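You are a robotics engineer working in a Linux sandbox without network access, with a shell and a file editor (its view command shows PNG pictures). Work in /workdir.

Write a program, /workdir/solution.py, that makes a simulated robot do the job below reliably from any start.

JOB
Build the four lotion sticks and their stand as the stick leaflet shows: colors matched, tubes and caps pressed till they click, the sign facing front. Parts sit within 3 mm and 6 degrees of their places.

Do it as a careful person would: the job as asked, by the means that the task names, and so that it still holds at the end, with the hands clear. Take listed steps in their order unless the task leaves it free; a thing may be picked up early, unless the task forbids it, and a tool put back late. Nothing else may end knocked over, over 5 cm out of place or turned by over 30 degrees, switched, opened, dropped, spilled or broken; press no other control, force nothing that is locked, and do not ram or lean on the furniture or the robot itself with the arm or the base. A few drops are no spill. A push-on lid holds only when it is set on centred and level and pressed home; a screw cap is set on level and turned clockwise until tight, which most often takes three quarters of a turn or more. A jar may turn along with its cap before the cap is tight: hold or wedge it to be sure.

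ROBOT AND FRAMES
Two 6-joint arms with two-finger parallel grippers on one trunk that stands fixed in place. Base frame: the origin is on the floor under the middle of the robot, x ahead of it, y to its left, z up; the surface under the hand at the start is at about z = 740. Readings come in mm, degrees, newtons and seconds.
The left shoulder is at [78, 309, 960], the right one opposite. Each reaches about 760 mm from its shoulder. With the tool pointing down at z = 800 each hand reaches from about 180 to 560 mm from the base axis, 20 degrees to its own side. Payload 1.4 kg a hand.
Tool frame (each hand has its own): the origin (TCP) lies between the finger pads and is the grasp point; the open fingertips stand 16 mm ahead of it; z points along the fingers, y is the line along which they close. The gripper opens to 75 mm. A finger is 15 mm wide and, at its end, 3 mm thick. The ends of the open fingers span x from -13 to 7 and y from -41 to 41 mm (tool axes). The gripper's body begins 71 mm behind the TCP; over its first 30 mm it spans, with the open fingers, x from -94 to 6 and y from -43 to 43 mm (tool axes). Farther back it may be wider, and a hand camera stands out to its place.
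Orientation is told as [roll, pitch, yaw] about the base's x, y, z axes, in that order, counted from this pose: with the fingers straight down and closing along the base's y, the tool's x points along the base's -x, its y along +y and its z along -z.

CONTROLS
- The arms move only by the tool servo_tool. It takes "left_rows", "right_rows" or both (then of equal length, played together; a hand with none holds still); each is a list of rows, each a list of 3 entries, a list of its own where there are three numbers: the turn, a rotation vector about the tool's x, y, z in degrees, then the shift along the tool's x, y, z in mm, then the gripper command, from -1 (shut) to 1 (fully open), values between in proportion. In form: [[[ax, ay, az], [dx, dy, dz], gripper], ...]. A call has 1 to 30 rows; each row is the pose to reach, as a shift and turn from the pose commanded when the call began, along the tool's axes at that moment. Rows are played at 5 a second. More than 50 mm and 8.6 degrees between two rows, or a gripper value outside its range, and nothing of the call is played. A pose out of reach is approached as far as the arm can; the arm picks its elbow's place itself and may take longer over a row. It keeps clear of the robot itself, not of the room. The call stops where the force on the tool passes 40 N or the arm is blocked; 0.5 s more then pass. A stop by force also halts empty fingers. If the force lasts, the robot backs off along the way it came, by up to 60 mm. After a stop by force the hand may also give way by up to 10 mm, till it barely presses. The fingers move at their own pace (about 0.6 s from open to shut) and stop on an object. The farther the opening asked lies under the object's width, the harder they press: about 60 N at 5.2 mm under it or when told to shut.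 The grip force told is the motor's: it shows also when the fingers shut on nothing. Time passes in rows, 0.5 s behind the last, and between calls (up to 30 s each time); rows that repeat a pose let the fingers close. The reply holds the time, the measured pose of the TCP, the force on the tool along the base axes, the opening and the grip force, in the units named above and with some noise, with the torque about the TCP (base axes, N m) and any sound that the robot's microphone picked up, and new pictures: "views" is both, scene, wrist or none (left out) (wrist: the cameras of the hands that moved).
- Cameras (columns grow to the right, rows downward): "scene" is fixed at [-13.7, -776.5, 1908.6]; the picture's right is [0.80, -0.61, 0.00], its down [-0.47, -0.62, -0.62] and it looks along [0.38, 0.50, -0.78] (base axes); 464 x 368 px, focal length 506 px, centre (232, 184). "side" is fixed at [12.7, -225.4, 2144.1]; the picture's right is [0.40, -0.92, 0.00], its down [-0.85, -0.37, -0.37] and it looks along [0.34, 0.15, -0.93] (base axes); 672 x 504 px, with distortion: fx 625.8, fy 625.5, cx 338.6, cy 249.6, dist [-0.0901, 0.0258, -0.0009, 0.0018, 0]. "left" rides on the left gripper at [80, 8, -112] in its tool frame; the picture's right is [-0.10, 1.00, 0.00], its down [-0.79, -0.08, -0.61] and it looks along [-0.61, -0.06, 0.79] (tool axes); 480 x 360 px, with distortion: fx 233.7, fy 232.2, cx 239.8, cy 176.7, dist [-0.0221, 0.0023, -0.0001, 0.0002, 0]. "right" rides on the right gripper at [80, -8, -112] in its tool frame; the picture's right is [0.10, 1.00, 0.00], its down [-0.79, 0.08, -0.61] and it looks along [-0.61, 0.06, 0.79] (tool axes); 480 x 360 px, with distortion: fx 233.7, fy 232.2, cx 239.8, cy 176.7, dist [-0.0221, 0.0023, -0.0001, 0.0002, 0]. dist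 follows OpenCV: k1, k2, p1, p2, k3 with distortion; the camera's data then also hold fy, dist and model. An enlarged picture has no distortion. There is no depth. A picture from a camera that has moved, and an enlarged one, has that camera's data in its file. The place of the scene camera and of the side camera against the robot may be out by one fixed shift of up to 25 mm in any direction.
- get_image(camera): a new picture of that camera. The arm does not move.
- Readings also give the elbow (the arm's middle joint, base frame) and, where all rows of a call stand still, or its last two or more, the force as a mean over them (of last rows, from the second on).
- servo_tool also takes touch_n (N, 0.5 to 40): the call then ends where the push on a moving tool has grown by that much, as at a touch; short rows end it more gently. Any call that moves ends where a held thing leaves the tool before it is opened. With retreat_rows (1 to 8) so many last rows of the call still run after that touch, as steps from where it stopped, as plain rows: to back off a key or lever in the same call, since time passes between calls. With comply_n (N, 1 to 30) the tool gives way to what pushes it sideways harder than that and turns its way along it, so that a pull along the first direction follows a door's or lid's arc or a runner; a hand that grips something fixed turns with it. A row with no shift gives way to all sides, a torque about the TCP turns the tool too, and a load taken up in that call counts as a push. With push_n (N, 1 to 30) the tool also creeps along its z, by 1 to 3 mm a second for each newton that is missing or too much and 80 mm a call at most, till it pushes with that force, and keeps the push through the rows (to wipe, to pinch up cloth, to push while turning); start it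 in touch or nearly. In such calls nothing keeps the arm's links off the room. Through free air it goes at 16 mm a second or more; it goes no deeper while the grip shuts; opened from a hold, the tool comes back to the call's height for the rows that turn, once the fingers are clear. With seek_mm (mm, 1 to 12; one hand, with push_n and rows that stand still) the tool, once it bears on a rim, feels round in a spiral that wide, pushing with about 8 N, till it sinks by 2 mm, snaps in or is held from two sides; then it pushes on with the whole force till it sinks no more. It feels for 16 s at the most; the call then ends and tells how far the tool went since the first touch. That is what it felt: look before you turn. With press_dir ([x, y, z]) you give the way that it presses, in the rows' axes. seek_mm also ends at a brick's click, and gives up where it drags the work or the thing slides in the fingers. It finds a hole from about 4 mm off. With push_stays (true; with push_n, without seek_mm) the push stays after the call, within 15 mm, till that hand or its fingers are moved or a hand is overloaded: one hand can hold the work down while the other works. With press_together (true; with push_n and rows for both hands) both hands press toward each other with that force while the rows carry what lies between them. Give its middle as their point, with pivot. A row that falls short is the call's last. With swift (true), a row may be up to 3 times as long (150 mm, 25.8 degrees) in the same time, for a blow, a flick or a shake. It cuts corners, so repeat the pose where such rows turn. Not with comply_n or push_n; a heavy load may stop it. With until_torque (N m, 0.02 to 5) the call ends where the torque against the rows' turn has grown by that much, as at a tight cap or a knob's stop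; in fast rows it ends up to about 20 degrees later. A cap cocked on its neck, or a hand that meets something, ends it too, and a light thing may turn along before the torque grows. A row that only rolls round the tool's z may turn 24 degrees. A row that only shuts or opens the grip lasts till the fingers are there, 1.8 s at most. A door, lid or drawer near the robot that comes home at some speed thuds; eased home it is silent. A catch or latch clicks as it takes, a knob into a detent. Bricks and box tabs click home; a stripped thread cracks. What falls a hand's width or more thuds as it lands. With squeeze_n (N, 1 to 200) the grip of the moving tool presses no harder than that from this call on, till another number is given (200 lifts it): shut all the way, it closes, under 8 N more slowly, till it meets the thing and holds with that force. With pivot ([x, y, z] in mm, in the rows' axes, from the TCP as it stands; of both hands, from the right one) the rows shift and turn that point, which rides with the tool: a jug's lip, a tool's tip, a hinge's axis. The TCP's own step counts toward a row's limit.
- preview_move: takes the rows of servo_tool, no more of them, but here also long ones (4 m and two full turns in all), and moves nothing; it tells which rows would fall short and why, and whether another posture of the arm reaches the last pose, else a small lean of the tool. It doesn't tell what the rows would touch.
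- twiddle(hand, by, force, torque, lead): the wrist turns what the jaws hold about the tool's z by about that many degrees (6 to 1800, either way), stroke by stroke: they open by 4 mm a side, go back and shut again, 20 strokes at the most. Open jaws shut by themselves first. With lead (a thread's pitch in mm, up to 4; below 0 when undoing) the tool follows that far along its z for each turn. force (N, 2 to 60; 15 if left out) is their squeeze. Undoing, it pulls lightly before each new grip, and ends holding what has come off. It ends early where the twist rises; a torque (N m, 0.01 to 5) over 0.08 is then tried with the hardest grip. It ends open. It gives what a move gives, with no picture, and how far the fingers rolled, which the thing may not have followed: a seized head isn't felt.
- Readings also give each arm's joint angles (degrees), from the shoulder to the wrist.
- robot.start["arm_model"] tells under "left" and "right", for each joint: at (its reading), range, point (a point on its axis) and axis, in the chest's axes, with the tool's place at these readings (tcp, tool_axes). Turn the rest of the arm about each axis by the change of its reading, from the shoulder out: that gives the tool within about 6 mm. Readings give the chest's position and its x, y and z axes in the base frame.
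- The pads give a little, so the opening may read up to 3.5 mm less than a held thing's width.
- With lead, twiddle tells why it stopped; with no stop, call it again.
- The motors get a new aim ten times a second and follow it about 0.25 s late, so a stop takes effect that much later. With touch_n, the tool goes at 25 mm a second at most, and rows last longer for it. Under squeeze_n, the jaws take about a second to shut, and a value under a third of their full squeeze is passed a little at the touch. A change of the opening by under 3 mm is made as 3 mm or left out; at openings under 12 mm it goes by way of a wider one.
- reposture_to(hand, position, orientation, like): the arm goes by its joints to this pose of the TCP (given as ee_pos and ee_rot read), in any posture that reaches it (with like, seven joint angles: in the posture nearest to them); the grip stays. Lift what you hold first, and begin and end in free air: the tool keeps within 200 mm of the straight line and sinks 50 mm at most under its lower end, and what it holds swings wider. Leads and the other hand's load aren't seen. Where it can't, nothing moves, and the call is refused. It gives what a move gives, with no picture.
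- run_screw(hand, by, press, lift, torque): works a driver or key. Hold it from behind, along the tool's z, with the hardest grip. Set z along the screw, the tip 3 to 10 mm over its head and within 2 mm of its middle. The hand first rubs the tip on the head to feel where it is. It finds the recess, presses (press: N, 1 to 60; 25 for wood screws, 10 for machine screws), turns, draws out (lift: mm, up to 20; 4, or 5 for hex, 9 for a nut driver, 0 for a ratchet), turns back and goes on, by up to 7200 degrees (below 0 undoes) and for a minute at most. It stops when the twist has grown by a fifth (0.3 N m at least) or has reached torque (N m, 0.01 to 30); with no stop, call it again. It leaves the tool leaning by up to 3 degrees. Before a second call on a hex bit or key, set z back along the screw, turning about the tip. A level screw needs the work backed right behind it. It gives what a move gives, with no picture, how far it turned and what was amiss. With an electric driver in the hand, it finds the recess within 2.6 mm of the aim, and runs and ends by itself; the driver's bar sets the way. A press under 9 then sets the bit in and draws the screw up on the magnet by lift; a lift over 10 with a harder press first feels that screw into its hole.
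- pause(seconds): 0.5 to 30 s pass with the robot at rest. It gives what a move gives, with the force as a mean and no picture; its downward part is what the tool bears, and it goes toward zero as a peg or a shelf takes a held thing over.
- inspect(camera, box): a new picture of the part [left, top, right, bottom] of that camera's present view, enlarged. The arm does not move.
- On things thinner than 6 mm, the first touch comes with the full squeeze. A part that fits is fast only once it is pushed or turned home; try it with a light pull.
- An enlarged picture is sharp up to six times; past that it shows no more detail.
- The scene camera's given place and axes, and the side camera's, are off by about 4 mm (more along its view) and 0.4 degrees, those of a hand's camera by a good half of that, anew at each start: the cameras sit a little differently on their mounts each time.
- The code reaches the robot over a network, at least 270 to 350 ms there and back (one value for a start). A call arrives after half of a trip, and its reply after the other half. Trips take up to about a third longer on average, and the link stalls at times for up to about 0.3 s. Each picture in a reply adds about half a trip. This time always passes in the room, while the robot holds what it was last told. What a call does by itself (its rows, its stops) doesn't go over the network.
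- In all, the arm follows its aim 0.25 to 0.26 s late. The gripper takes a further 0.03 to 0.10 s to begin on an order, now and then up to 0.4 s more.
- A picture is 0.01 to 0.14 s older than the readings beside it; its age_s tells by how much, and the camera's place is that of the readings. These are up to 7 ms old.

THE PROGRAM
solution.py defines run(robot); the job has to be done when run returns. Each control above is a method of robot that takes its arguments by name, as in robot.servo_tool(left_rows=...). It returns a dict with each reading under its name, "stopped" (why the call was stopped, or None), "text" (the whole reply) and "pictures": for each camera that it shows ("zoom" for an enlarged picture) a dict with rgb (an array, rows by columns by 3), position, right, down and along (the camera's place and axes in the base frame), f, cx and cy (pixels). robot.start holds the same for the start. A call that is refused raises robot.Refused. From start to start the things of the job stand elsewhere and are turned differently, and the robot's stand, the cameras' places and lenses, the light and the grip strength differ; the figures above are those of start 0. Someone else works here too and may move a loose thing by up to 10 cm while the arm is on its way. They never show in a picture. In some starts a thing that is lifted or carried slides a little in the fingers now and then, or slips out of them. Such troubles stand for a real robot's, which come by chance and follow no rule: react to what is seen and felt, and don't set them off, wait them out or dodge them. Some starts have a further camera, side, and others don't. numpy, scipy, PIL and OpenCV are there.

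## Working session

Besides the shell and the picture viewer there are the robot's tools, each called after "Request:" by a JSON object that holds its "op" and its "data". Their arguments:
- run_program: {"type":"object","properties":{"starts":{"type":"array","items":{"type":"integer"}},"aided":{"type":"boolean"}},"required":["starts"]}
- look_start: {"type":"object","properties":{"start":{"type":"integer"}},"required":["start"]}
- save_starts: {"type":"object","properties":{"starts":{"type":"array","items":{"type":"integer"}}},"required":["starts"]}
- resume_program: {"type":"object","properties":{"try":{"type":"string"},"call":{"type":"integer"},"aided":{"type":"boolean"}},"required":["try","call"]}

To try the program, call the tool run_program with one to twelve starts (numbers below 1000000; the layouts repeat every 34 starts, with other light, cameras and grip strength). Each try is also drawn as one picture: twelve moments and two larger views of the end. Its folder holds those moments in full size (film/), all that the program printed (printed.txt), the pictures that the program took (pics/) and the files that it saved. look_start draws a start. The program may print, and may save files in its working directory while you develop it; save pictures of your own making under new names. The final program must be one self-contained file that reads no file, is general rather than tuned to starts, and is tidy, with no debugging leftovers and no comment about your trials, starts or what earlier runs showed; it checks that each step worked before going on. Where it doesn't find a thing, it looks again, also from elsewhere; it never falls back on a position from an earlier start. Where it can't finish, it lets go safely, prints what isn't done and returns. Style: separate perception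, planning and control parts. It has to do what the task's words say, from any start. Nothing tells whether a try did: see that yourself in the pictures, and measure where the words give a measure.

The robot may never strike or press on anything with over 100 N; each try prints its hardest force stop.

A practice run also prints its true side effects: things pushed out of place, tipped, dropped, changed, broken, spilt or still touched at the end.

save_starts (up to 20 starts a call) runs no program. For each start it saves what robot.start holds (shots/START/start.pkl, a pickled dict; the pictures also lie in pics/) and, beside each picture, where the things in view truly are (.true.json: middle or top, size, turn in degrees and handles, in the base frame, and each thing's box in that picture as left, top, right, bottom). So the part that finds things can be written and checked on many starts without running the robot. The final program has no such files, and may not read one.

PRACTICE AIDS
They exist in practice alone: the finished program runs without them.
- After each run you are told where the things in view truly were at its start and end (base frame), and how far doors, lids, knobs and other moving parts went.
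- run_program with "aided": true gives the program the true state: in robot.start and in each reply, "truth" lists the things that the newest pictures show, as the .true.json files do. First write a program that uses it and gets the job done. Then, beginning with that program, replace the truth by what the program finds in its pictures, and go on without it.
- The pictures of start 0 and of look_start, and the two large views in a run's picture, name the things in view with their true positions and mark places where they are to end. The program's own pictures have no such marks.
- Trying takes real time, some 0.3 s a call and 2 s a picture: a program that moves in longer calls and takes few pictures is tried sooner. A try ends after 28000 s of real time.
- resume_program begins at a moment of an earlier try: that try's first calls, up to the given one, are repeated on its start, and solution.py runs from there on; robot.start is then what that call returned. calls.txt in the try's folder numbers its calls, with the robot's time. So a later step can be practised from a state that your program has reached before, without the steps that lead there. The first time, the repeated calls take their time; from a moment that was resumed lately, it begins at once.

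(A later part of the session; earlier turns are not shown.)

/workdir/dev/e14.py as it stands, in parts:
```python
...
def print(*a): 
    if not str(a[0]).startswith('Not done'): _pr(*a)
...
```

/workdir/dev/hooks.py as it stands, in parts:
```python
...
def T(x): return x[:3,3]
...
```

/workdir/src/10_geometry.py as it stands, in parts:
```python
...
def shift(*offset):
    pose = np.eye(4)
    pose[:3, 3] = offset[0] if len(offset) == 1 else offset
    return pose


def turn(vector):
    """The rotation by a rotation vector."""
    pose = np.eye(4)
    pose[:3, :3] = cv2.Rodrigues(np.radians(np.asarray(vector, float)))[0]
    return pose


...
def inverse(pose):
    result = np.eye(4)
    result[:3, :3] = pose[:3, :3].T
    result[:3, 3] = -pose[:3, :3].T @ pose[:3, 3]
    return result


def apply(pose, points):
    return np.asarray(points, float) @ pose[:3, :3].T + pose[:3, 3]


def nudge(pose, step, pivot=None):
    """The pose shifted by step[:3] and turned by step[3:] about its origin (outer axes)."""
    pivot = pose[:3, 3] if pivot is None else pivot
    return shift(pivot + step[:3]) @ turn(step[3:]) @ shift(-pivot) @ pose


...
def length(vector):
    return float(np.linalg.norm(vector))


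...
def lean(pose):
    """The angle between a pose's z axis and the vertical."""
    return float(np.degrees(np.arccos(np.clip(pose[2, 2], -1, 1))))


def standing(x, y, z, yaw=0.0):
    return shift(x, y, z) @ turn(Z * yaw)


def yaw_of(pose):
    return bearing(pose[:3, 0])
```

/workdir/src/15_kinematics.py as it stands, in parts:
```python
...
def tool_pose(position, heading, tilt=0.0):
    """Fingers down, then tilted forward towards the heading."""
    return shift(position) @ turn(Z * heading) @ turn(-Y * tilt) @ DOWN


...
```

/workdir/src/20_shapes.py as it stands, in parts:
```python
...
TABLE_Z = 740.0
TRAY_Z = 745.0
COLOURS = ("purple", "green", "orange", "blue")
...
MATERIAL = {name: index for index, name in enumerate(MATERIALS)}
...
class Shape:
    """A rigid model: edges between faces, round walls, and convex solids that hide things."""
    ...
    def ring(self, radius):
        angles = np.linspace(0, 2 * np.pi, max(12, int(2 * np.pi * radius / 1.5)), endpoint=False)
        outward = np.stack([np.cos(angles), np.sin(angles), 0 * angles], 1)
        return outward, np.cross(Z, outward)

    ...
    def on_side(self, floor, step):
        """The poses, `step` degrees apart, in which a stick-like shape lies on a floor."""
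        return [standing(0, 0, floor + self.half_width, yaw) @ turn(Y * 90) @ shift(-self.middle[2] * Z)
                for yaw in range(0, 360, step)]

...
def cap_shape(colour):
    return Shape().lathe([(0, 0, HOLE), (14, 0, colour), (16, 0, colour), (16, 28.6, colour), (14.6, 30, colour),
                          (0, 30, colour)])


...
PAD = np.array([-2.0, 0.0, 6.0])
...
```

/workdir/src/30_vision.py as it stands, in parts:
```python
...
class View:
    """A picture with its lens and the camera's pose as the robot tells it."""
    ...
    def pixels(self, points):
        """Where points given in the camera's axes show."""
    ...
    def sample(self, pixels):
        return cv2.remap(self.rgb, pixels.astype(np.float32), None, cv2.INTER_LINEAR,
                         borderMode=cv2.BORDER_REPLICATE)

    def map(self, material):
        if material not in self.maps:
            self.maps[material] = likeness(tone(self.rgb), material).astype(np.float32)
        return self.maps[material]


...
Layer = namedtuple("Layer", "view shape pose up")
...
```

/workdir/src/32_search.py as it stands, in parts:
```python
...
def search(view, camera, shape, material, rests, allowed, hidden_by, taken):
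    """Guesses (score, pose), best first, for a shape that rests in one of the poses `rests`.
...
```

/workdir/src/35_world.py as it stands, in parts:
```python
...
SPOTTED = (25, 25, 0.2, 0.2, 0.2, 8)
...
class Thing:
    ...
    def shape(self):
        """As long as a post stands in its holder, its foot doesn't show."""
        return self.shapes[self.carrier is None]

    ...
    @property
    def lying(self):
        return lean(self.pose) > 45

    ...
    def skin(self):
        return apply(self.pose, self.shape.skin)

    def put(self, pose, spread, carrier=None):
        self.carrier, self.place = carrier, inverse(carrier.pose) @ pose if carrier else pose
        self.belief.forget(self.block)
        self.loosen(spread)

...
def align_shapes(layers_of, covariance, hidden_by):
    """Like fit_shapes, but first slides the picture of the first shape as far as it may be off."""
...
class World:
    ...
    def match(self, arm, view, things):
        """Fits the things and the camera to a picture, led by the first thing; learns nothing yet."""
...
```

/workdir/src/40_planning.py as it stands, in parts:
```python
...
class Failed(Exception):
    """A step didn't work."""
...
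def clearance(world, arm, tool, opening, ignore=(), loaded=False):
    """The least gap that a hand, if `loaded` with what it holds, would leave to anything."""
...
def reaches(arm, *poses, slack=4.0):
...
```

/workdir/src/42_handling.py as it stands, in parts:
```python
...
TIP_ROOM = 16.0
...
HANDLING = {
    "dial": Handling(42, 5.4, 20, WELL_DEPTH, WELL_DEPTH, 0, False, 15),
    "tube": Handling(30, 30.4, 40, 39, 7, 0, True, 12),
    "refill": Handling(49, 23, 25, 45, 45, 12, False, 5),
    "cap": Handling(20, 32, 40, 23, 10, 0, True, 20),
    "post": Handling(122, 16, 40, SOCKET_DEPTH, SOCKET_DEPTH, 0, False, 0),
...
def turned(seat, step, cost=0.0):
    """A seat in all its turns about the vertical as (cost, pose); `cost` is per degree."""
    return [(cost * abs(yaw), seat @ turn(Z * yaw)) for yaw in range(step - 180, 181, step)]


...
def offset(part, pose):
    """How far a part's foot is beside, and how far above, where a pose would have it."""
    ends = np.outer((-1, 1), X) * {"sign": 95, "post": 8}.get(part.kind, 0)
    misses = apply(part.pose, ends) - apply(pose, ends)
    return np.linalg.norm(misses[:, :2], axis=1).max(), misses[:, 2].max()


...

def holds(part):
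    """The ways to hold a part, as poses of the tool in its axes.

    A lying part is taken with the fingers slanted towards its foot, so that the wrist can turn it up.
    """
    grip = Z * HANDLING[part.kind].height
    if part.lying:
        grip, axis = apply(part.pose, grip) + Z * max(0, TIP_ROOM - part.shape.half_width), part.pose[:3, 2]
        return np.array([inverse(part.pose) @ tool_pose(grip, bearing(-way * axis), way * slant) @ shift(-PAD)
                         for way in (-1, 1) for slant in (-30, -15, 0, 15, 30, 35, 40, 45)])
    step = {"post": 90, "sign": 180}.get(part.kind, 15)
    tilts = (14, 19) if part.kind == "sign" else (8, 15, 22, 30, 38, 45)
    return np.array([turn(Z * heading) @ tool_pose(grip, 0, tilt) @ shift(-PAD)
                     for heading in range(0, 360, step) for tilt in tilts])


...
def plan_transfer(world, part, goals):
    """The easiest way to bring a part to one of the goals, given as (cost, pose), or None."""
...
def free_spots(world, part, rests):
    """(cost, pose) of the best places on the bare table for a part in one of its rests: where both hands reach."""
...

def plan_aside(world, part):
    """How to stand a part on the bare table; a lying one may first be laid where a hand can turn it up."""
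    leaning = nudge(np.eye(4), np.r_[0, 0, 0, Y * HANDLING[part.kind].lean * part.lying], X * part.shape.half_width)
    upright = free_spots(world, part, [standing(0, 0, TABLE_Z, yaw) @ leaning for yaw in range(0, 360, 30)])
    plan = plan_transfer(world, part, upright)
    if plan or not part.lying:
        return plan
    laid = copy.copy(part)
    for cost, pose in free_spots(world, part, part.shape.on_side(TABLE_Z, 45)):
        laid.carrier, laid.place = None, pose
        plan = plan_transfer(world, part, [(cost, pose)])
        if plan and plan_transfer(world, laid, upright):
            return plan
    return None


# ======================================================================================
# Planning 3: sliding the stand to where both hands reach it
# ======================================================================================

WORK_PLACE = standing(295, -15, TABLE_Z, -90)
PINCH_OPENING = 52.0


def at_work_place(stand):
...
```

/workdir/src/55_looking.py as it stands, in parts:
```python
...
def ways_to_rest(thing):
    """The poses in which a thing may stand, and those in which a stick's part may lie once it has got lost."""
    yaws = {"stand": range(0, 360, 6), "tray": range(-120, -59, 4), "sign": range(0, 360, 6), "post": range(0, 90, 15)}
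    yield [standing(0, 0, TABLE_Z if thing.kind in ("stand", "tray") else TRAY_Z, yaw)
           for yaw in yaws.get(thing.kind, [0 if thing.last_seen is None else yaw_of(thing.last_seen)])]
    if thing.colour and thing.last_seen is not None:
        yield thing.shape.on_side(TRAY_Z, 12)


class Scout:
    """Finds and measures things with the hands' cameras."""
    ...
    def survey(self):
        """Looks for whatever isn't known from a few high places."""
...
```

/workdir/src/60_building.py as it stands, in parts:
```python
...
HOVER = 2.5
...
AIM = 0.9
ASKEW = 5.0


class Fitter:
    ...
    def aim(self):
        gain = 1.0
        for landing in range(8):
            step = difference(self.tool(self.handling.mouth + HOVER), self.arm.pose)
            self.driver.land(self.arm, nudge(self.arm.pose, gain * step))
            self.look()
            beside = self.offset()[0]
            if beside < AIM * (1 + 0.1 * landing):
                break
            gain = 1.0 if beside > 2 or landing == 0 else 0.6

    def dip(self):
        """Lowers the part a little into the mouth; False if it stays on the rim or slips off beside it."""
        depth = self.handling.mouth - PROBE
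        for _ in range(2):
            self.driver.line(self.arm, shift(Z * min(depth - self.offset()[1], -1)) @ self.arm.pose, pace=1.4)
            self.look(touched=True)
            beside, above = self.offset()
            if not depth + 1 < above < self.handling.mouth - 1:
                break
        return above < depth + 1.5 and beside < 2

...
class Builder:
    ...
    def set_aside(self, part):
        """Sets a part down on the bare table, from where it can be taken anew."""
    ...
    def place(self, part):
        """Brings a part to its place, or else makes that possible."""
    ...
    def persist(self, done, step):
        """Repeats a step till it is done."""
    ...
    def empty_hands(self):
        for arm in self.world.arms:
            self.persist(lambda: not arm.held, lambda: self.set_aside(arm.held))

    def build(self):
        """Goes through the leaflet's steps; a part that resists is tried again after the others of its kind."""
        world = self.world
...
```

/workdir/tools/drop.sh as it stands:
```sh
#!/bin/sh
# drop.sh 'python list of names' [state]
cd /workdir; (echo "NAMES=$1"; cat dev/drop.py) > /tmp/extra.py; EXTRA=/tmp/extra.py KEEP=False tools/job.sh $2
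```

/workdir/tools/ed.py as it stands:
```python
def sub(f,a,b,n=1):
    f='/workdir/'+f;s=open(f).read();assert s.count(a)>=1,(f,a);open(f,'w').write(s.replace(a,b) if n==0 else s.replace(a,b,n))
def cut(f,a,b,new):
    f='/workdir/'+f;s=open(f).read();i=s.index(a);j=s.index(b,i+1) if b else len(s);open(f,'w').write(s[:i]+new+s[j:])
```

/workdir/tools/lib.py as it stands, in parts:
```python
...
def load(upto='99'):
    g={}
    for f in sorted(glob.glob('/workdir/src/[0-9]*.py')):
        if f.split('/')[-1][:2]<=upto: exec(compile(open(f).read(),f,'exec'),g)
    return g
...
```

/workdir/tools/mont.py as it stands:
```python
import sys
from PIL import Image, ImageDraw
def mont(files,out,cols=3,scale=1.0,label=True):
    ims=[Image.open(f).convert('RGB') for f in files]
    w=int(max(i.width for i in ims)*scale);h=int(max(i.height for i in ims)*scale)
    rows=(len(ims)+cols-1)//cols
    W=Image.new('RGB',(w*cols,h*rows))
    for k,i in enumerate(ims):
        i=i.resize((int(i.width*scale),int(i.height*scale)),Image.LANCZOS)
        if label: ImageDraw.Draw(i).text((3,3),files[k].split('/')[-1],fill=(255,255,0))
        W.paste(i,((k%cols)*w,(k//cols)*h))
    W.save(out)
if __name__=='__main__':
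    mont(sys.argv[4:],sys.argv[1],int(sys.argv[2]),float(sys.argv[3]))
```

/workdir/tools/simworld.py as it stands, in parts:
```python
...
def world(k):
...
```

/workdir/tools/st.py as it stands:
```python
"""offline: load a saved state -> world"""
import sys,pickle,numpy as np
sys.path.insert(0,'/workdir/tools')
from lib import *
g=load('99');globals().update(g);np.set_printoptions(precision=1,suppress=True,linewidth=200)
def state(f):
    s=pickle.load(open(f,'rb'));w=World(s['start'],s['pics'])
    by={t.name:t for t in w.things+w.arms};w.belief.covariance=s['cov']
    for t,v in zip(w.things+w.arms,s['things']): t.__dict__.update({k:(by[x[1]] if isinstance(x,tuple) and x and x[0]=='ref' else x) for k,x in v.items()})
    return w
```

```bash
cd /workdir && cat > /tmp/inv.py <<'E'
import sys,glob,json,cv2
sys.path.insert(0,'/workdir/tools')
from st import *
def pic(f):
    p=json.load(open(f[:-4]+'.json'));p['rgb']=cv2.imread(f)[...,::-1].copy();return p
def fit(view,shape,mat,rests):
    cam=view.pose
    ok=lambda p,m: length(view.pixels(apply(inverse(cam),p))-view.size/2)<70+6*m
    found=search(view,cam,shape,mat,rests,ok,[],[])
    best=None
    for sc,pose in found[:2]:
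        back=inverse(cam)
        lay=lambda v:[Layer(view,shape,inverse(nudge(cam,v[:6]))@nudge(pose,v[6:12]),back[:3,2])]
        f=align_shapes(lay,np.diag(np.r_[3,3,6,.5,.5,.5,25,25,.2,.2,.2,8]**2.),[])
        if best is None or f.support[0]>best[0]: best=(f.support[0],sc,lay(f.values)[0])
    return best
def hollow(view,pose,top):
    out=Shape().ring(15)[0]
    rim=view.sample(view.pixels(apply(pose,out*15+Z*top))[None])[0].sum(1)
    disc=view.sample(view.pixels(apply(pose,np.vstack([out*r for r in (4,8,11)])+Z*top))[None])[0].sum(1)
    return np.median(disc)/np.median(rim), np.percentile(disc,10)/np.percentile(disc,90)
if __name__=='__main__':
  for d in sys.argv[1:]:
    s=glob.glob(d+'/survey.state');gain=(1,1,1)
    if s: gain=state(s[0]).arms[1].gain
    files=[f for f in sorted(glob.glob(d+'/pics/*_zoom.png'),key=lambda f:int(f.split('/')[-1].split('_')[0]))]
    rng=(40,75) if ':' not in d else None
    for f in files:
        k=int(f.split('/')[-1].split('_')[0])
        if not 40<k<66: continue
        v=View(pic(f),gain)
        for c in COLOURS:
            if v.map(MATERIAL[c])[150:210,210:270].mean()<.4: continue
            sh=cap_shape(c)
            a=fit(v,sh,MATERIAL[c],[standing(0,0,745)]);b=fit(v,sh,MATERIAL[c],[standing(0,0,775)@turn(Y*180)])
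            if a and b and a[0]>.6: print(f[5:],c,f'up {a[0]:.2f} {a[1]:.2f} inv {b[0]:.2f} {b[1]:.2f} hollow',np.round(hollow(v,a[2].pose,30),2).tolist())
E
time python3 /tmp/inv.py runs/064_* runs/062_* runs/060_*
```

```text
064_start145/pics/051_zoom.png purple up 0.75 0.76 inv 0.53 0.65 hollow [1.1200000047683716, 0.9900000095367432]
064_start145/pics/052_zoom.png green up 0.76 0.77 inv 0.54 0.69 hollow [1.159999966621399, 0.9900000095367432]
064_start145/pics/053_zoom.png orange up 0.73 0.67 inv 0.52 0.59 hollow [1.1200000047683716, 0.9900000095367432]
064_start145/pics/054_zoom.png blue up 0.81 0.79 inv 0.56 0.73 hollow [1.1699999570846558, 0.9900000095367432]
064_start146/pics/046_zoom.png green up 0.71 0.78 inv 0.51 0.65 hollow [0.9900000095367432, 0.9700000286102295]
064_start146/pics/048_zoom.png blue up 0.68 0.79 inv 0.49 0.67 hollow [1.0199999809265137, 0.9700000286102295]
064_start146/pics/061_zoom.png orange up 0.64 0.46 inv 0.54 0.64 hollow [1.0499999523162842, 0.2199999988079071]
064_start146/pics/063_zoom.png orange up 0.61 0.62 inv 0.52 0.62 hollow [1.059999942779541, 0.20999999344348907]
064_start147/pics/044_zoom.png purple up 0.74 0.79 inv 0.52 0.73 hollow [1.159999966621399, 0.9900000095367432]
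064_start147/pics/046_zoom.png green up 0.78 0.78 inv 0.55 0.70 hollow [1.1699999570846558, 0.9800000190734863]
064_start147/pics/047_zoom.png orange up 0.70 0.68 inv 0.49 0.62 hollow [1.1699999570846558, 0.9900000095367432]
064_start147/pics/048_zoom.png blue up 0.84 0.84 inv 0.60 0.75 hollow [1.1799999475479126, 0.9900000095367432]
064_start147/pics/061_zoom.png orange up 0.61 0.62 inv 0.46 0.65 hollow [1.059999942779541, 0.20000000298023224]
064_start148/pics/048_zoom.png green up 0.61 0.74 inv 0.43 0.63 hollow [1.100000023841858, 0.9900000095367432]
064_start148/pics/050_zoom.png blue up 0.86 0.78 inv 0.62 0.66 hollow [1.2000000476837158, 0.9900000095367432]
064_start148/pics/063_zoom.png orange up 0.65 0.39 inv 0.37 0.66 hollow [1.0700000524520874, 0.25999999046325684]
064_start149/pics/045_zoom.png purple up 0.77 0.74 inv 0.55 0.70 hollow [1.1399999856948853, 0.9800000190734863]
064_start149/pics/046_zoom.png green up 0.76 0.77 inv 0.53 0.71 hollow [1.2000000476837158, 0.9700000286102295]
064_start149/pics/047_zoom.png orange up 0.71 0.63 inv 0.50 0.55 hollow [1.1100000143051147, 0.9900000095367432]
064_start149/pics/048_zoom.png blue up 0.85 0.80 inv 0.60 0.77 hollow [1.2000000476837158, 0.9800000190734863]
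064_start150/pics/049_zoom.png purple up 0.72 0.72 inv 0.50 0.71 hollow [1.2000000476837158, 0.9800000190734863]
064_start150/pics/050_zoom.png green up 0.77 0.67 inv 0.54 0.66 hollow [1.2400000095367432, 0.9700000286102295]
064_start150/pics/052_zoom.png orange up 0.71 0.63 inv 0.49 0.62 hollow [1.2300000190734863, 0.9800000190734863]
064_start150/pics/053_zoom.png blue up 0.86 0.79 inv 0.62 0.75 hollow [1.1799999475479126, 0.9800000190734863]
062_start140/pics/050_zoom.png purple up 0.72 0.71 inv 0.51 0.67 hollow [1.1200000047683716, 0.9800000190734863]
062_start140/pics/051_zoom.png green up 0.77 0.76 inv 0.54 0.70 hollow [1.1699999570846558, 0.9800000190734863]
062_start140/pics/053_zoom.png orange up 0.73 0.66 inv 0.51 0.64 hollow [1.1399999856948853, 0.9800000190734863]
062_start140/pics/054_zoom.png blue up 0.84 0.82 inv 0.60 0.77 hollow [1.149999976158142, 0.9900000095367432]
062_start141/pics/050_zoom.png purple up 0.64 0.71 inv 0.45 0.63 hollow [1.1200000047683716, 0.9700000286102295]
062_start141/pics/052_zoom.png green up 0.63 0.69 inv 0.45 0.67 hollow [1.2100000381469727, 0.9700000286102295]
062_start141/pics/053_zoom.png orange up 0.62 0.58 inv 0.43 0.58 hollow [1.1399999856948853, 0.9800000190734863]
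062_start141/pics/054_zoom.png blue up 0.69 0.76 inv 0.53 0.73 hollow [1.2400000095367432, 0.9700000286102295]
062_start142/pics/045_zoom.png purple up 0.60 0.65 inv 0.42 0.64 hollow [1.1699999570846558, 0.9800000190734863]
062_start142/pics/046_zoom.png green up 0.69 0.73 inv 0.50 0.67 hollow [1.1699999570846558, 0.9800000190734863]
062_start142/pics/048_zoom.png blue up 0.72 0.75 inv 0.51 0.68 hollow [1.0800000429153442, 0.9900000095367432]
062_start142/pics/061_zoom.png orange up 0.63 0.61 inv 0.53 0.67 hollow [1.100000023841858, 0.25999999046325684]
062_start143/pics/052_zoom.png purple up 0.69 0.71 inv 0.49 0.70 hollow [1.2300000190734863, 0.9700000286102295]
062_start143/pics/053_zoom.png green up 0.75 0.73 inv 0.54 0.68 hollow [1.2699999809265137, 0.9700000286102295]
062_start143/pics/054_zoom.png orange up 0.65 0.61 inv 0.46 0.60 hollow [1.190000057220459, 0.9800000190734863]
062_start143/pics/055_zoom.png blue up 0.84 0.81 inv 0.60 0.76 hollow [1.1399999856948853, 0.9800000190734863]
062_start144/pics/045_zoom.png purple up 0.73 0.74 inv 0.52 0.69 hollow [1.159999966621399, 0.9800000190734863]
062_start144/pics/046_zoom.png green up 0.79 0.76 inv 0.56 0.72 hollow [1.1699999570846558, 0.9700000286102295]
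062_start144/pics/047_zoom.png orange up 0.73 0.69 inv 0.52 0.64 hollow [1.149999976158142, 0.9900000095367432]
062_start144/pics/048_zoom.png blue up 0.87 0.85 inv 0.62 0.77 hollow [1.149999976158142, 0.9800000190734863]
062_start155/pics/051_zoom.png green up 0.67 0.76 inv 0.48 0.62 hollow [1.0, 0.9900000095367432]
062_start155/pics/052_zoom.png orange up 0.65 0.63 inv 0.46 0.53 hollow [1.0199999809265137, 0.9800000190734863]
062_start155/pics/053_zoom.png blue up 0.72 0.75 inv 0.51 0.63 hollow [1.0, 0.9900000095367432]
060_start120/pics/050_zoom.png purple up 0.61 0.71 inv 0.42 0.64 hollow [1.1200000047683716, 0.9800000190734863]
060_start120/pics/051_zoom.png green up 0.63 0.76 inv 0.44 0.69 hollow [1.090000033378601, 0.9700000286102295]
060_start120/pics/053_zoom.png blue up 0.68 0.81 inv 0.48 0.72 hollow [1.1100000143051147, 0.9700000286102295]
060_start121/pics/065_zoom.png green up 0.63 0.71 inv 0.44 0.60 hollow [1.0, 0.9900000095367432]
060_start136/pics/044_zoom.png purple up 0.70 0.65 inv 0.50 0.61 hollow [1.1299999952316284, 0.9900000095367432]
060_start136/pics/046_zoom.png green up 0.81 0.64 inv 0.58 0.63 hollow [1.1399999856948853, 0.9900000095367432]
060_start136/pics/047_zoom.png orange up 0.70 0.56 inv 0.50 0.56 hollow [1.1299999952316284, 0.9900000095367432]
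060_start136/pics/048_zoom.png blue up 0.85 0.68 inv 0.59 0.67 hollow [1.1299999952316284, 0.9900000095367432]
060_start137/pics/050_zoom.png purple up 0.76 0.72 inv 0.53 0.66 hollow [1.1200000047683716, 0.9800000190734863]
060_start137/pics/051_zoom.png green up 0.76 0.73 inv 0.54 0.69 hollow [1.1399999856948853, 0.9800000190734863]
060_start137/pics/052_zoom.png orange up 0.72 0.65 inv 0.51 0.61 hollow [1.0700000524520874, 0.9900000095367432]
060_start137/pics/053_zoom.png blue up 0.82 0.80 inv 0.57 0.74 hollow [1.1399999856948853, 0.9900000095367432]
060_start138/pics/053_zoom.png green up 0.65 0.73 inv 0.48 0.69 hollow [1.0499999523162842, 0.9599999785423279]
060_start138/pics/055_zoom.png blue up 0.70 0.80 inv 0.49 0.72 hollow [1.0499999523162842, 0.9599999785423279]
060_start139/pics/044_zoom.png purple up 0.66 0.73 inv 0.47 0.67 hollow [1.1399999856948853, 0.9700000286102295]
060_start139/pics/046_zoom.png green up 0.64 0.76 inv 0.46 0.71 hollow [1.0099999904632568, 0.9700000286102295]
060_start139/pics/048_zoom.png blue up 0.72 0.84 inv 0.51 0.74 hollow [1.0299999713897705, 0.9700000286102295]
real	0m34.292s
user	0m33.650s
sys	0m0.277s
```

```bash
cd /workdir && cat > /tmp/inv2.py <<'E'
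from inv import *
d='runs/069_start154';w=state(d+'/recover751.state')
files=sorted(glob.glob(d+'/pics/*_zoom.png'),key=lambda f:int(f.split('/')[-1].split('_')[0]))
for f in files:
    k=int(f.split('/')[-1].split('_')[0])
    if not 790<k<850: continue
    v=View(pic(f),w.arms[0].gain);c='green'
    if v.map(MATERIAL[c])[150:210,210:270].mean()<.3: continue
    sh=cap_shape(c)
    a=fit(v,sh,MATERIAL[c],[standing(0,0,745)]);b=fit(v,sh,MATERIAL[c],[standing(0,0,775)@turn(Y*180)])
    if a and b: print(f[5:],c,f'up {a[0]:.2f} {a[1]:.2f} inv {b[0]:.2f} {b[1]:.2f} hollow',np.round(hollow(v,a[2].pose,30),2).tolist())
E
cd /workdir && python3 /tmp/inv2.py
```

```text
069_start154/pics/803_zoom.png green up 0.58 0.63 inv 0.45 0.54 hollow [0.7099999785423279, 0.8600000143051147]
069_start154/pics/805_zoom.png green up 0.55 0.63 inv 0.41 0.55 hollow [0.75, 0.8799999952316284]
069_start154/pics/812_zoom.png green up 0.26 0.36 inv 0.22 0.22 hollow [1.0299999713897705, 0.8700000047683716]
069_start154/pics/824_zoom.png green up 0.65 0.43 inv 0.75 0.41 hollow [0.23999999463558197, 0.5099999904632568]
069_start154/pics/839_zoom.png green up 0.26 0.35 inv 0.26 0.27 hollow [0.2199999988079071, 0.05000000074505806]
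069_start154/pics/843_zoom.png green up 0.51 0.30 inv 0.37 0.46 hollow [1.100000023841858, 0.7200000286102295]
069_start154/pics/845_zoom.png green up 0.36 0.41 inv 0.37 0.45 hollow [0.9800000190734863, 0.8299999833106995]
```

```bash
cd /workdir && P=runs/069_start154/pics; python3 tools/mont.py /tmp/m.png 4 0.7 $(ls $P/8[0-4]*.png | head -16)
```

```text
(no output)
```

View /tmp/m.png

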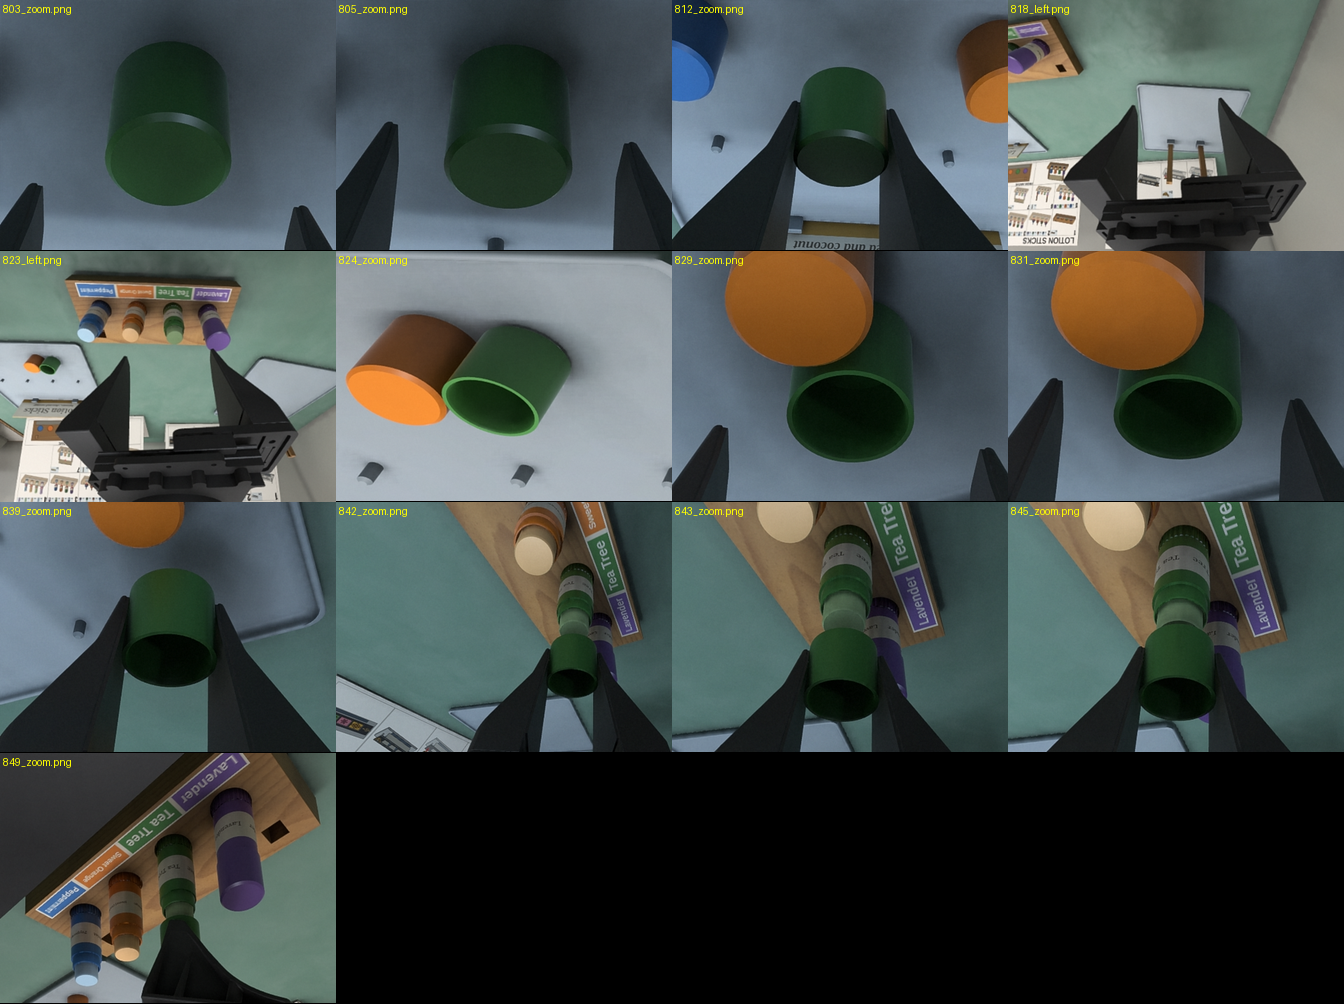

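```bash
cd /workdir && cp -r src bak/src_069 && sed -i 's/part\.lying/part.fallen/g; s/def lying(self)/def fallen(self)/' src/*.py && python3 - <<'E'
import sys;sys.path.insert(0,'/workdir/tools')
from ed import *
cut('src/42_handling.py','def holds(part):','    step = {"post"','''def holds(part):
    """The ways to hold a part, as poses of the tool in its axes.

    A fallen part is taken with the fingers slanted, so that the wrist can turn it up.
    """
    grip = Z * HANDLING[part.kind].height
    if part.fallen:
        grip, along = apply(part.pose, grip), yaw_of(part.pose @ turn(Y * -90) if lean(part.pose) < 135 else part.pose)
        grip[2] = max(grip[2], part.skin[:, 2].min() + TIP_ROOM)
        return np.array([inverse(part.pose) @ tool_pose(grip, along + heading, slant) @ shift(-PAD)
                         for heading in range(0, 360, 180 if lean(part.pose) < 135 else 30)
                         for slant in (-45, -40, -35, -30, -15, 0, 15, 30, 35, 40, 45)])
''')
sub('src/42_handling.py','plan = plan_transfer(world, part, [(cost, pose)])','plan = plan_transfer(world, part, turned(pose, 30))')
sub('src/42_handling.py','for cost, pose in free_spots(world, part, part.shape.on_side','for _, pose in free_spots(world, part, part.shape.on_side')
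sub('src/55_looking.py','''        yield thing.shape.on_side(TRAY_Z, 12)
''','''        yield thing.shape.on_side(TRAY_Z, 12)
        if thing.kind == "cap":
            yield [nudge(shift(Z * TRAY_Z), np.r_[0, 0, 0, Y * 180], Z * TRAY_Z + thing.shape.middle)]
''')
E
cat > /tmp/pl.py <<'E'
import sys,time
sys.path.insert(0,'/workdir/tools')
from st import *
w=state('/workdir/runs/069_start154/recover751.state')
cap=w.parts['cap'][1]
for xy in [(427,-246),(450,-400),(500,-100),(330,-200),(540,-330),(420,100)]:
    cap.put(shift(*xy,775)@turn(Y*180),SPOTTED)
    t=time.time();p=plan_aside(w,cap)
    print(xy,p and (p.arm.name,p.end[:3,3],round(lean(p.end)),(cap.pose@p.hold)[:3,2].round(2).tolist(),(p.end@p.hold)[:3,2].round(2).tolist()),round(time.time()-t,1))
E
python3 /tmp/pl.py
```

```text
(427, -246) ('right', array([470. , -29.3, 756. ]), 90, [0.0, 0.64, -0.77], [-0.0, 0.77, -0.64]) 1.8
(450, -400) None 107.7
(500, -100) ('right', array([470. , -29.3, 756. ]), 90, [0.56, -0.32, -0.77], [0.0, 0.77, -0.64]) 1.9
(330, -200) ('left', array([470. ,  -0.7, 756. ]), 90, [0.64, -0.0, -0.77], [-0.0, -0.77, -0.64]) 3.9
(540, -330) ('right', array([470. , -29.3, 756. ]), 90, [0.32, -0.56, -0.77], [-0.0, 0.77, -0.64]) 1.6
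(420, 100) ('right', array([470. , -29.3, 756. ]), 90, [-0.32, 0.56, -0.77], [0.0, 0.77, -0.64]) 2.0
```

```bash
cd /workdir && cat > /tmp/aimstat.py <<'E'
import glob,re,numpy as np,collections
mouth=dict(dial=7,tube=7,refill=45,cap=10,post=19,sign=50)
D=collections.defaultdict(list)
for f in sorted(glob.glob('/workdir/runs/0[4-6]*/dev.txt')):
    if f.split('/')[-2][:3]<'050' or '069_start154' in f: continue
    for l in open(f):
        m=re.match(r'\[\d+ \d+s\] aim (?:\w+ )?(dial|tube|refill|cap|post|sign) \d+ \[([^\]]*)\]',l)
        if m: v=np.array(m[2].split(),float);D[m[1]].append((v[2]-mouth[m[1]]-2.5,f.split('/')[-2]))
for k,v in D.items():
    a=np.array([x for x,_ in v]);print(k,len(a),np.percentile(a,[0,1,50,99,100]).round(1),[(round(x,1),n) for x,n in sorted(v)[-4:]])
E
python3 /tmp/aimstat.py
cat > /tmp/pl2.py <<'E'
import sys,time
sys.path.insert(0,'/workdir/tools')
from st import *
for n in (1039,1147):
    w=state(f'/workdir/runs/069_start154/recover{n}.state')
    cap=w.parts['cap'][1];print(cap.place.round(2))
    t=time.time();p=plan_aside(w,cap);print(p,time.time()-t)
    for h in (5,10,15,20):
        goals=free_spots(w,cap,[standing(0,0,TABLE_Z+h,yaw) for yaw in range(0,360,30)]);p=plan_transfer(w,cap,goals);print(h,p and (p.end@p.hold).round(2)[:3,2:].T.tolist())
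E
python3 /tmp/pl2.py
```

```text
dial 441 [-3.8 -2.4  0.   3.   4. ] [(np.float64(3.5), '062_start141'), (np.float64(3.8), '051_start80'), (np.float64(3.9), '057_start116'), (np.float64(4.0), '052_start84')]
tube 466 [-3.7 -2.   0.1  2.5  4.5] [(np.float64(3.0), '064_start148'), (np.float64(3.2), '057_start119'), (np.float64(4.1), '060_start138'), (np.float64(4.5), '062_start140')]
refill 458 [-3.  -1.8  0.8  4.   5.3] [(np.float64(4.0), '062_start144'), (np.float64(4.0), '064_start149'), (np.float64(4.5), '051_start77'), (np.float64(5.3), '062_start143')]
cap 480 [-2.3 -1.5  0.3  3.4  4.4] [(np.float64(3.6), '056_start110'), (np.float64(3.7), '052_start83'), (np.float64(4.1), '060_start120'), (np.float64(4.4), '064_start149')]
post 475 [-14.6  -2.4   0.4   5.2   8. ] [(np.float64(6.8), '055_start106'), (np.float64(6.9), '050_start76'), (np.float64(7.4), '050_start76'), (np.float64(8.0), '064_start148')]
sign 125 [-2.6 -2.5  0.4  3.7  3.9] [(np.float64(3.4), '062_start142'), (np.float64(3.6), '051_start78'), (np.float64(3.7), '064_start150'), (np.float64(3.9), '056_start110')]
[[-0.5 -0.  -0.9  7.8]
 [-0.   1.  -0.   0.2]
 [ 0.9 -0.  -0.5 11.4]
 [ 0.   0.   0.   1. ]]
None 0.08245301246643066
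5 None
10 None
15 None
20 None
[[-0.5 -0.  -0.9  7.8]
 [-0.   1.  -0.   0.2]
 [ 0.9 -0.  -0.5 11.4]
 [ 0.   0.   0.   1. ]]
None 0.16493535041809082
5 None
10 None
15 None
20 None
```

```bash
cd /workdir && python3 - <<'E'
import sys;sys.path.insert(0,'/workdir/tools')
from ed import *
cut('src/42_handling.py','def plan_aside(world, part):','\n\n# =====','''def plan_aside(world, part):
    """How to stand a part on the bare table.

    One that sits askew in the fingers is put down as it hangs; a fallen one may first be laid where a
    hand can turn it up.
    """
    leaning = nudge(np.eye(4), np.r_[0, 0, 0, Y * HANDLING[part.kind].lean * part.fallen], X * part.shape.half_width)
    upright = free_spots(world, part, [standing(0, 0, TABLE_Z, yaw) @ leaning for yaw in range(0, 360, 30)])
    plan = plan_transfer(world, part, upright)
    if not plan and part.carrier in world.arms:
        hanging = tool_pose(Z * TIP_ROOM, 0, 15) @ part.place
        height = TABLE_Z + 4 - min(0, apply(hanging, part.shape.skin)[:, 2].min())
        rests = [standing(0, 0, height, yaw) @ hanging for yaw in range(-60, 61, 30)]
        return plan_transfer(world, part, free_spots(world, part, rests))
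    if plan or not part.fallen:
        return plan
    laid = copy.copy(part)
    for _, pose in free_spots(world, part, part.shape.on_side(TABLE_Z, 45)):
        laid.carrier, laid.place = None, pose
        plan = plan_transfer(world, part, turned(pose, 30))
        if plan and plan_transfer(world, laid, upright):
            return plan
    return None
''')
sub('src/60_building.py','''            beside = self.offset()[0]
            if beside < AIM''','''            beside, above = self.offset()
            if above > self.handling.mouth + HOVER + BLOCKED:
                raise Failed(f"the {self.part.name} doesn't come down to its seat")
            if beside < AIM''')
sub('src/60_building.py','ASKEW = 5.0\n','ASKEW = 5.0\nBLOCKED = 9.0\n')
sub('src/55_looking.py','''    """The poses in which a thing may stand, and those in which a stick's part may lie once it has got lost."""''','''    """The poses in which a thing may stand; a stick's part that has got lost may also have fallen over."""''')
E
sed -i 's/^    for h in.*//; s/^        goals=.*//; s/print(p,time.time()-t)/print(p and (p.end@p.hold).round(2),time.time()-t)/' /tmp/pl2.py; python3 /tmp/pl2.py; sed -n '/def plan_aside/,/^# Planning 3/p' src/42_handling.py | tail -8; awk 'length>120{print FILENAME": "FNR}' src/*.py; sed -n '/def tool_pose/,/^$/p' src/*.py
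```

```text
[[-0.5 -0.  -0.9  7.8]
 [-0.   1.  -0.   0.2]
 [ 0.9 -0.  -0.5 11.4]
 [ 0.   0.   0.   1. ]]
[[ -0.8  -0.5   0.2 470. ]
 [ -0.5   0.9   0.1 -15. ]
 [ -0.3  -0.   -1.  768.9]
 [  0.    0.    0.    1. ]] 0.17253851890563965
[[-0.5 -0.  -0.9  7.8]
 [-0.   1.  -0.   0.2]
 [ 0.9 -0.  -0.5 11.4]
 [ 0.   0.   0.   1. ]]
None 0.16610193252563477
        plan = plan_transfer(world, part, turned(pose, 30))
        if plan and plan_transfer(world, laid, upright):
            return plan
    return None


# ======================================================================================
# Planning 3: sliding the stand to where both hands reach it
def tool_pose(position, heading, tilt=0.0):
    """Fingers down, then tilted forward towards the heading."""
    return shift(position) @ turn(Z * heading) @ turn(-Y * tilt) @ DOWN
```

```bash
cd /workdir && cat > /tmp/pl3.py <<'E'
import sys,time
sys.path.insert(0,'/workdir/tools')
from st import *
w=state(f'/workdir/runs/069_start154/recover1147.state')
part=w.parts['cap'][1];print(part.carrier.name,[a.held and a.held.name for a in w.arms])
arm=part.carrier
hanging = tool_pose(Z * TIP_ROOM, 0, 15) @ part.place
height = TABLE_Z + 4 - min(0, apply(hanging, part.shape.skin)[:, 2].min())
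rests = [standing(0, 0, height, yaw) @ hanging for yaw in range(-60, 61, 30)]
G=free_spots(w,part,rests);print(len(G))
for c,e in G[:8]:
    tool=e@inverse(part.place);print(tool[:3,3],reaches(arm,tool),clearance(w,arm,tool,42,[part,*w.arms]),arm.errors[:9])
E
python3 /tmp/pl3.py
```

```text
right [None, None]
177
[470.  -15.  768.9] True 12.15734605546902 [ 0.9  0.4 -0.2  2.2  1.4 -0.5 15.1  4.9  2.6]
[470.  -15.  768.9] True 12.15734605546902 [ 0.9  0.4 -0.2  2.2  1.4 -0.5 15.1  4.9  2.6]
[470.  -15.  768.9] True 12.15734605546902 [ 0.9  0.4 -0.2  2.2  1.4 -0.5 15.1  4.9  2.6]
[470.  -15.  768.9] True 12.15734605546902 [ 0.9  0.4 -0.2  2.2  1.4 -0.5 15.1  4.9  2.6]
[470.  -15.  768.9] True 12.15734605546902 [ 0.9  0.4 -0.2  2.2  1.4 -0.5 15.1  4.9  2.6]
[410.  -15.  768.9] True 12.15734605546902 [ 0.9  0.4 -0.2  2.2  1.4 -0.5 15.1  4.9  2.6]
[410.  -15.  768.9] True 2.8685691378959266 [ 0.9  0.4 -0.2  2.2  1.4 -0.5 15.1  4.9  2.6]
[410.  -15.  768.9] True -8.841431670900668 [ 0.9  0.4 -0.2  2.2  1.4 -0.5 15.1  4.9  2.6]
```

```bash
cd /workdir && python3 - <<'E'
import sys;sys.path.insert(0,'/workdir/tools')
from ed import *
sub('src/60_building.py','''            self.persist(lambda: not arm.held, lambda: self.set_aside(arm.held))
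''','''            self.persist(lambda: not arm.held, lambda: self.set_aside(arm.held))
            if arm.held:
                raise Failed(f"the {arm.held.name} can't be put down")
''')
E
sed -n '750,758p' runs/069_start154/calls.txt; tools/drop.sh "['orange cap']" 069_start154/recover751
```

```text
750 1200.9 s servo_tool
751 1202.1 s servo_tool
752 1202.5 s inspect
753 1203.5 s preview_move
754 1207.6 s servo_tool
755 1209.1 s servo_tool
756 1211.6 s servo_tool
757 1211.9 s get_image
758 1213.3 s preview_move
```

Request:
{"op": "resume_program", "data": {"try": "069_start154", "call": 756}}

```text
start 154: the program ran to its end; ended at 2054 s after 502 calls; force stops 0; side effects: none; picture: runs/070_start154/film.png
truly, at the start (base frame, mm): counter stand middle [513.0, -12.0, 755.0], turned 98.0 degrees; purple twist dial middle [462.0, 332.0, 772.0], turned -100.0 degrees; purple balm refill middle [490.0, -419.0, 774.0], turned -90.0 degrees; green twist dial middle [485.0, 462.0, 772.0], turned -100.0 degrees; green balm refill middle [490.0, -287.0, 774.0], turned -90.0 degrees; orange twist dial middle [450.0, 267.0, 772.0], turned -100.0 degrees; orange balm refill middle [490.0, -353.0, 774.0], turned -90.0 degrees; blue twist dial middle [473.0, 397.0, 772.0], turned -100.0 degrees; blue balm refill middle [490.0, -221.0, 774.0], turned -90.0 degrees; slotted post middle [644.0, 383.0, 820.0], turned -100.0 degrees; slotted post middle [626.0, 285.0, 820.0], turned -100.0 degrees; wooden sign middle [585.0, -320.0, 775.0], turned -90.0 degrees; purple tube middle [547.0, 384.0, 771.0], turned -100.0 degrees; purple cap middle [415.0, -221.0, 760.0], turned -90.0 degrees; green tube middle [523.0, 254.0, 771.0], turned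 -100.0 degrees; green cap middle [415.0, -353.0, 760.0], turned -90.0 degrees
truly, at the end (base frame, mm): 
the green cap doesn't come down to its seat
the green cap doesn't come down to its seat
the green cap doesn't come down to its seat
the green cap doesn't come down to its seat
the green cap doesn't come down to its seat
[866 1383s] aside from green cap [286.   29.  905.9] 1 48
[877 1402s] aside green cap (array([472.3, -11.4, 740. ]), 0)
[890 1420s] DROP orange cap 0.61 [ 356.  -124.2  886. ]
the orange cap isn't in the fingers
[904 1448s] aside from orange cap [ 406.2 -190.2  762.4] 95 129
the orange cap isn't where it was
[932 1501s] aside from orange cap [ 406.1 -190.   762.2] 92 128
the orange cap isn't where it was
[958 1551s] aside from orange cap [ 404.1 -191.2  762. ] 91 119
the orange cap isn't where it was
[972 1576s] aside from orange cap [ 404.2 -191.4  762.2] 92 119
the orange cap isn't where it was
the green cap doesn't come down to its seat
the green cap doesn't come down to its seat
the green cap doesn't come down to its seat
the green cap doesn't come down to its seat
the green cap doesn't come down to its seat
[1124 1810s] aside from green cap [286.5  27.4 900.5] 1 43
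[1135 1829s] aside green cap (array([470.3, -13.1, 740. ]), 0)
[1155 1862s] aside from orange cap [ 406.6 -190.2  762. ] 93 128
the orange cap isn't where it was
[1181 1912s] aside from orange cap [ 406.6 -190.4  762. ] 94 128
the orange cap isn't where it was
[1207 1962s] aside from orange cap [ 404.8 -191.5  761.6] 92 119
the orange cap isn't where it was
[1221 1987s] aside from orange cap [ 406.7 -189.8  762. ] 93 128
the orange cap isn't where it was
[1246 2035s] aside from orange cap [ 406.1 -189.2  762. ] 93 128
the orange cap isn't where it was
Not done: green cap, orange cap, first post, second post, sign
1252 calls 2054s cpu 187
```

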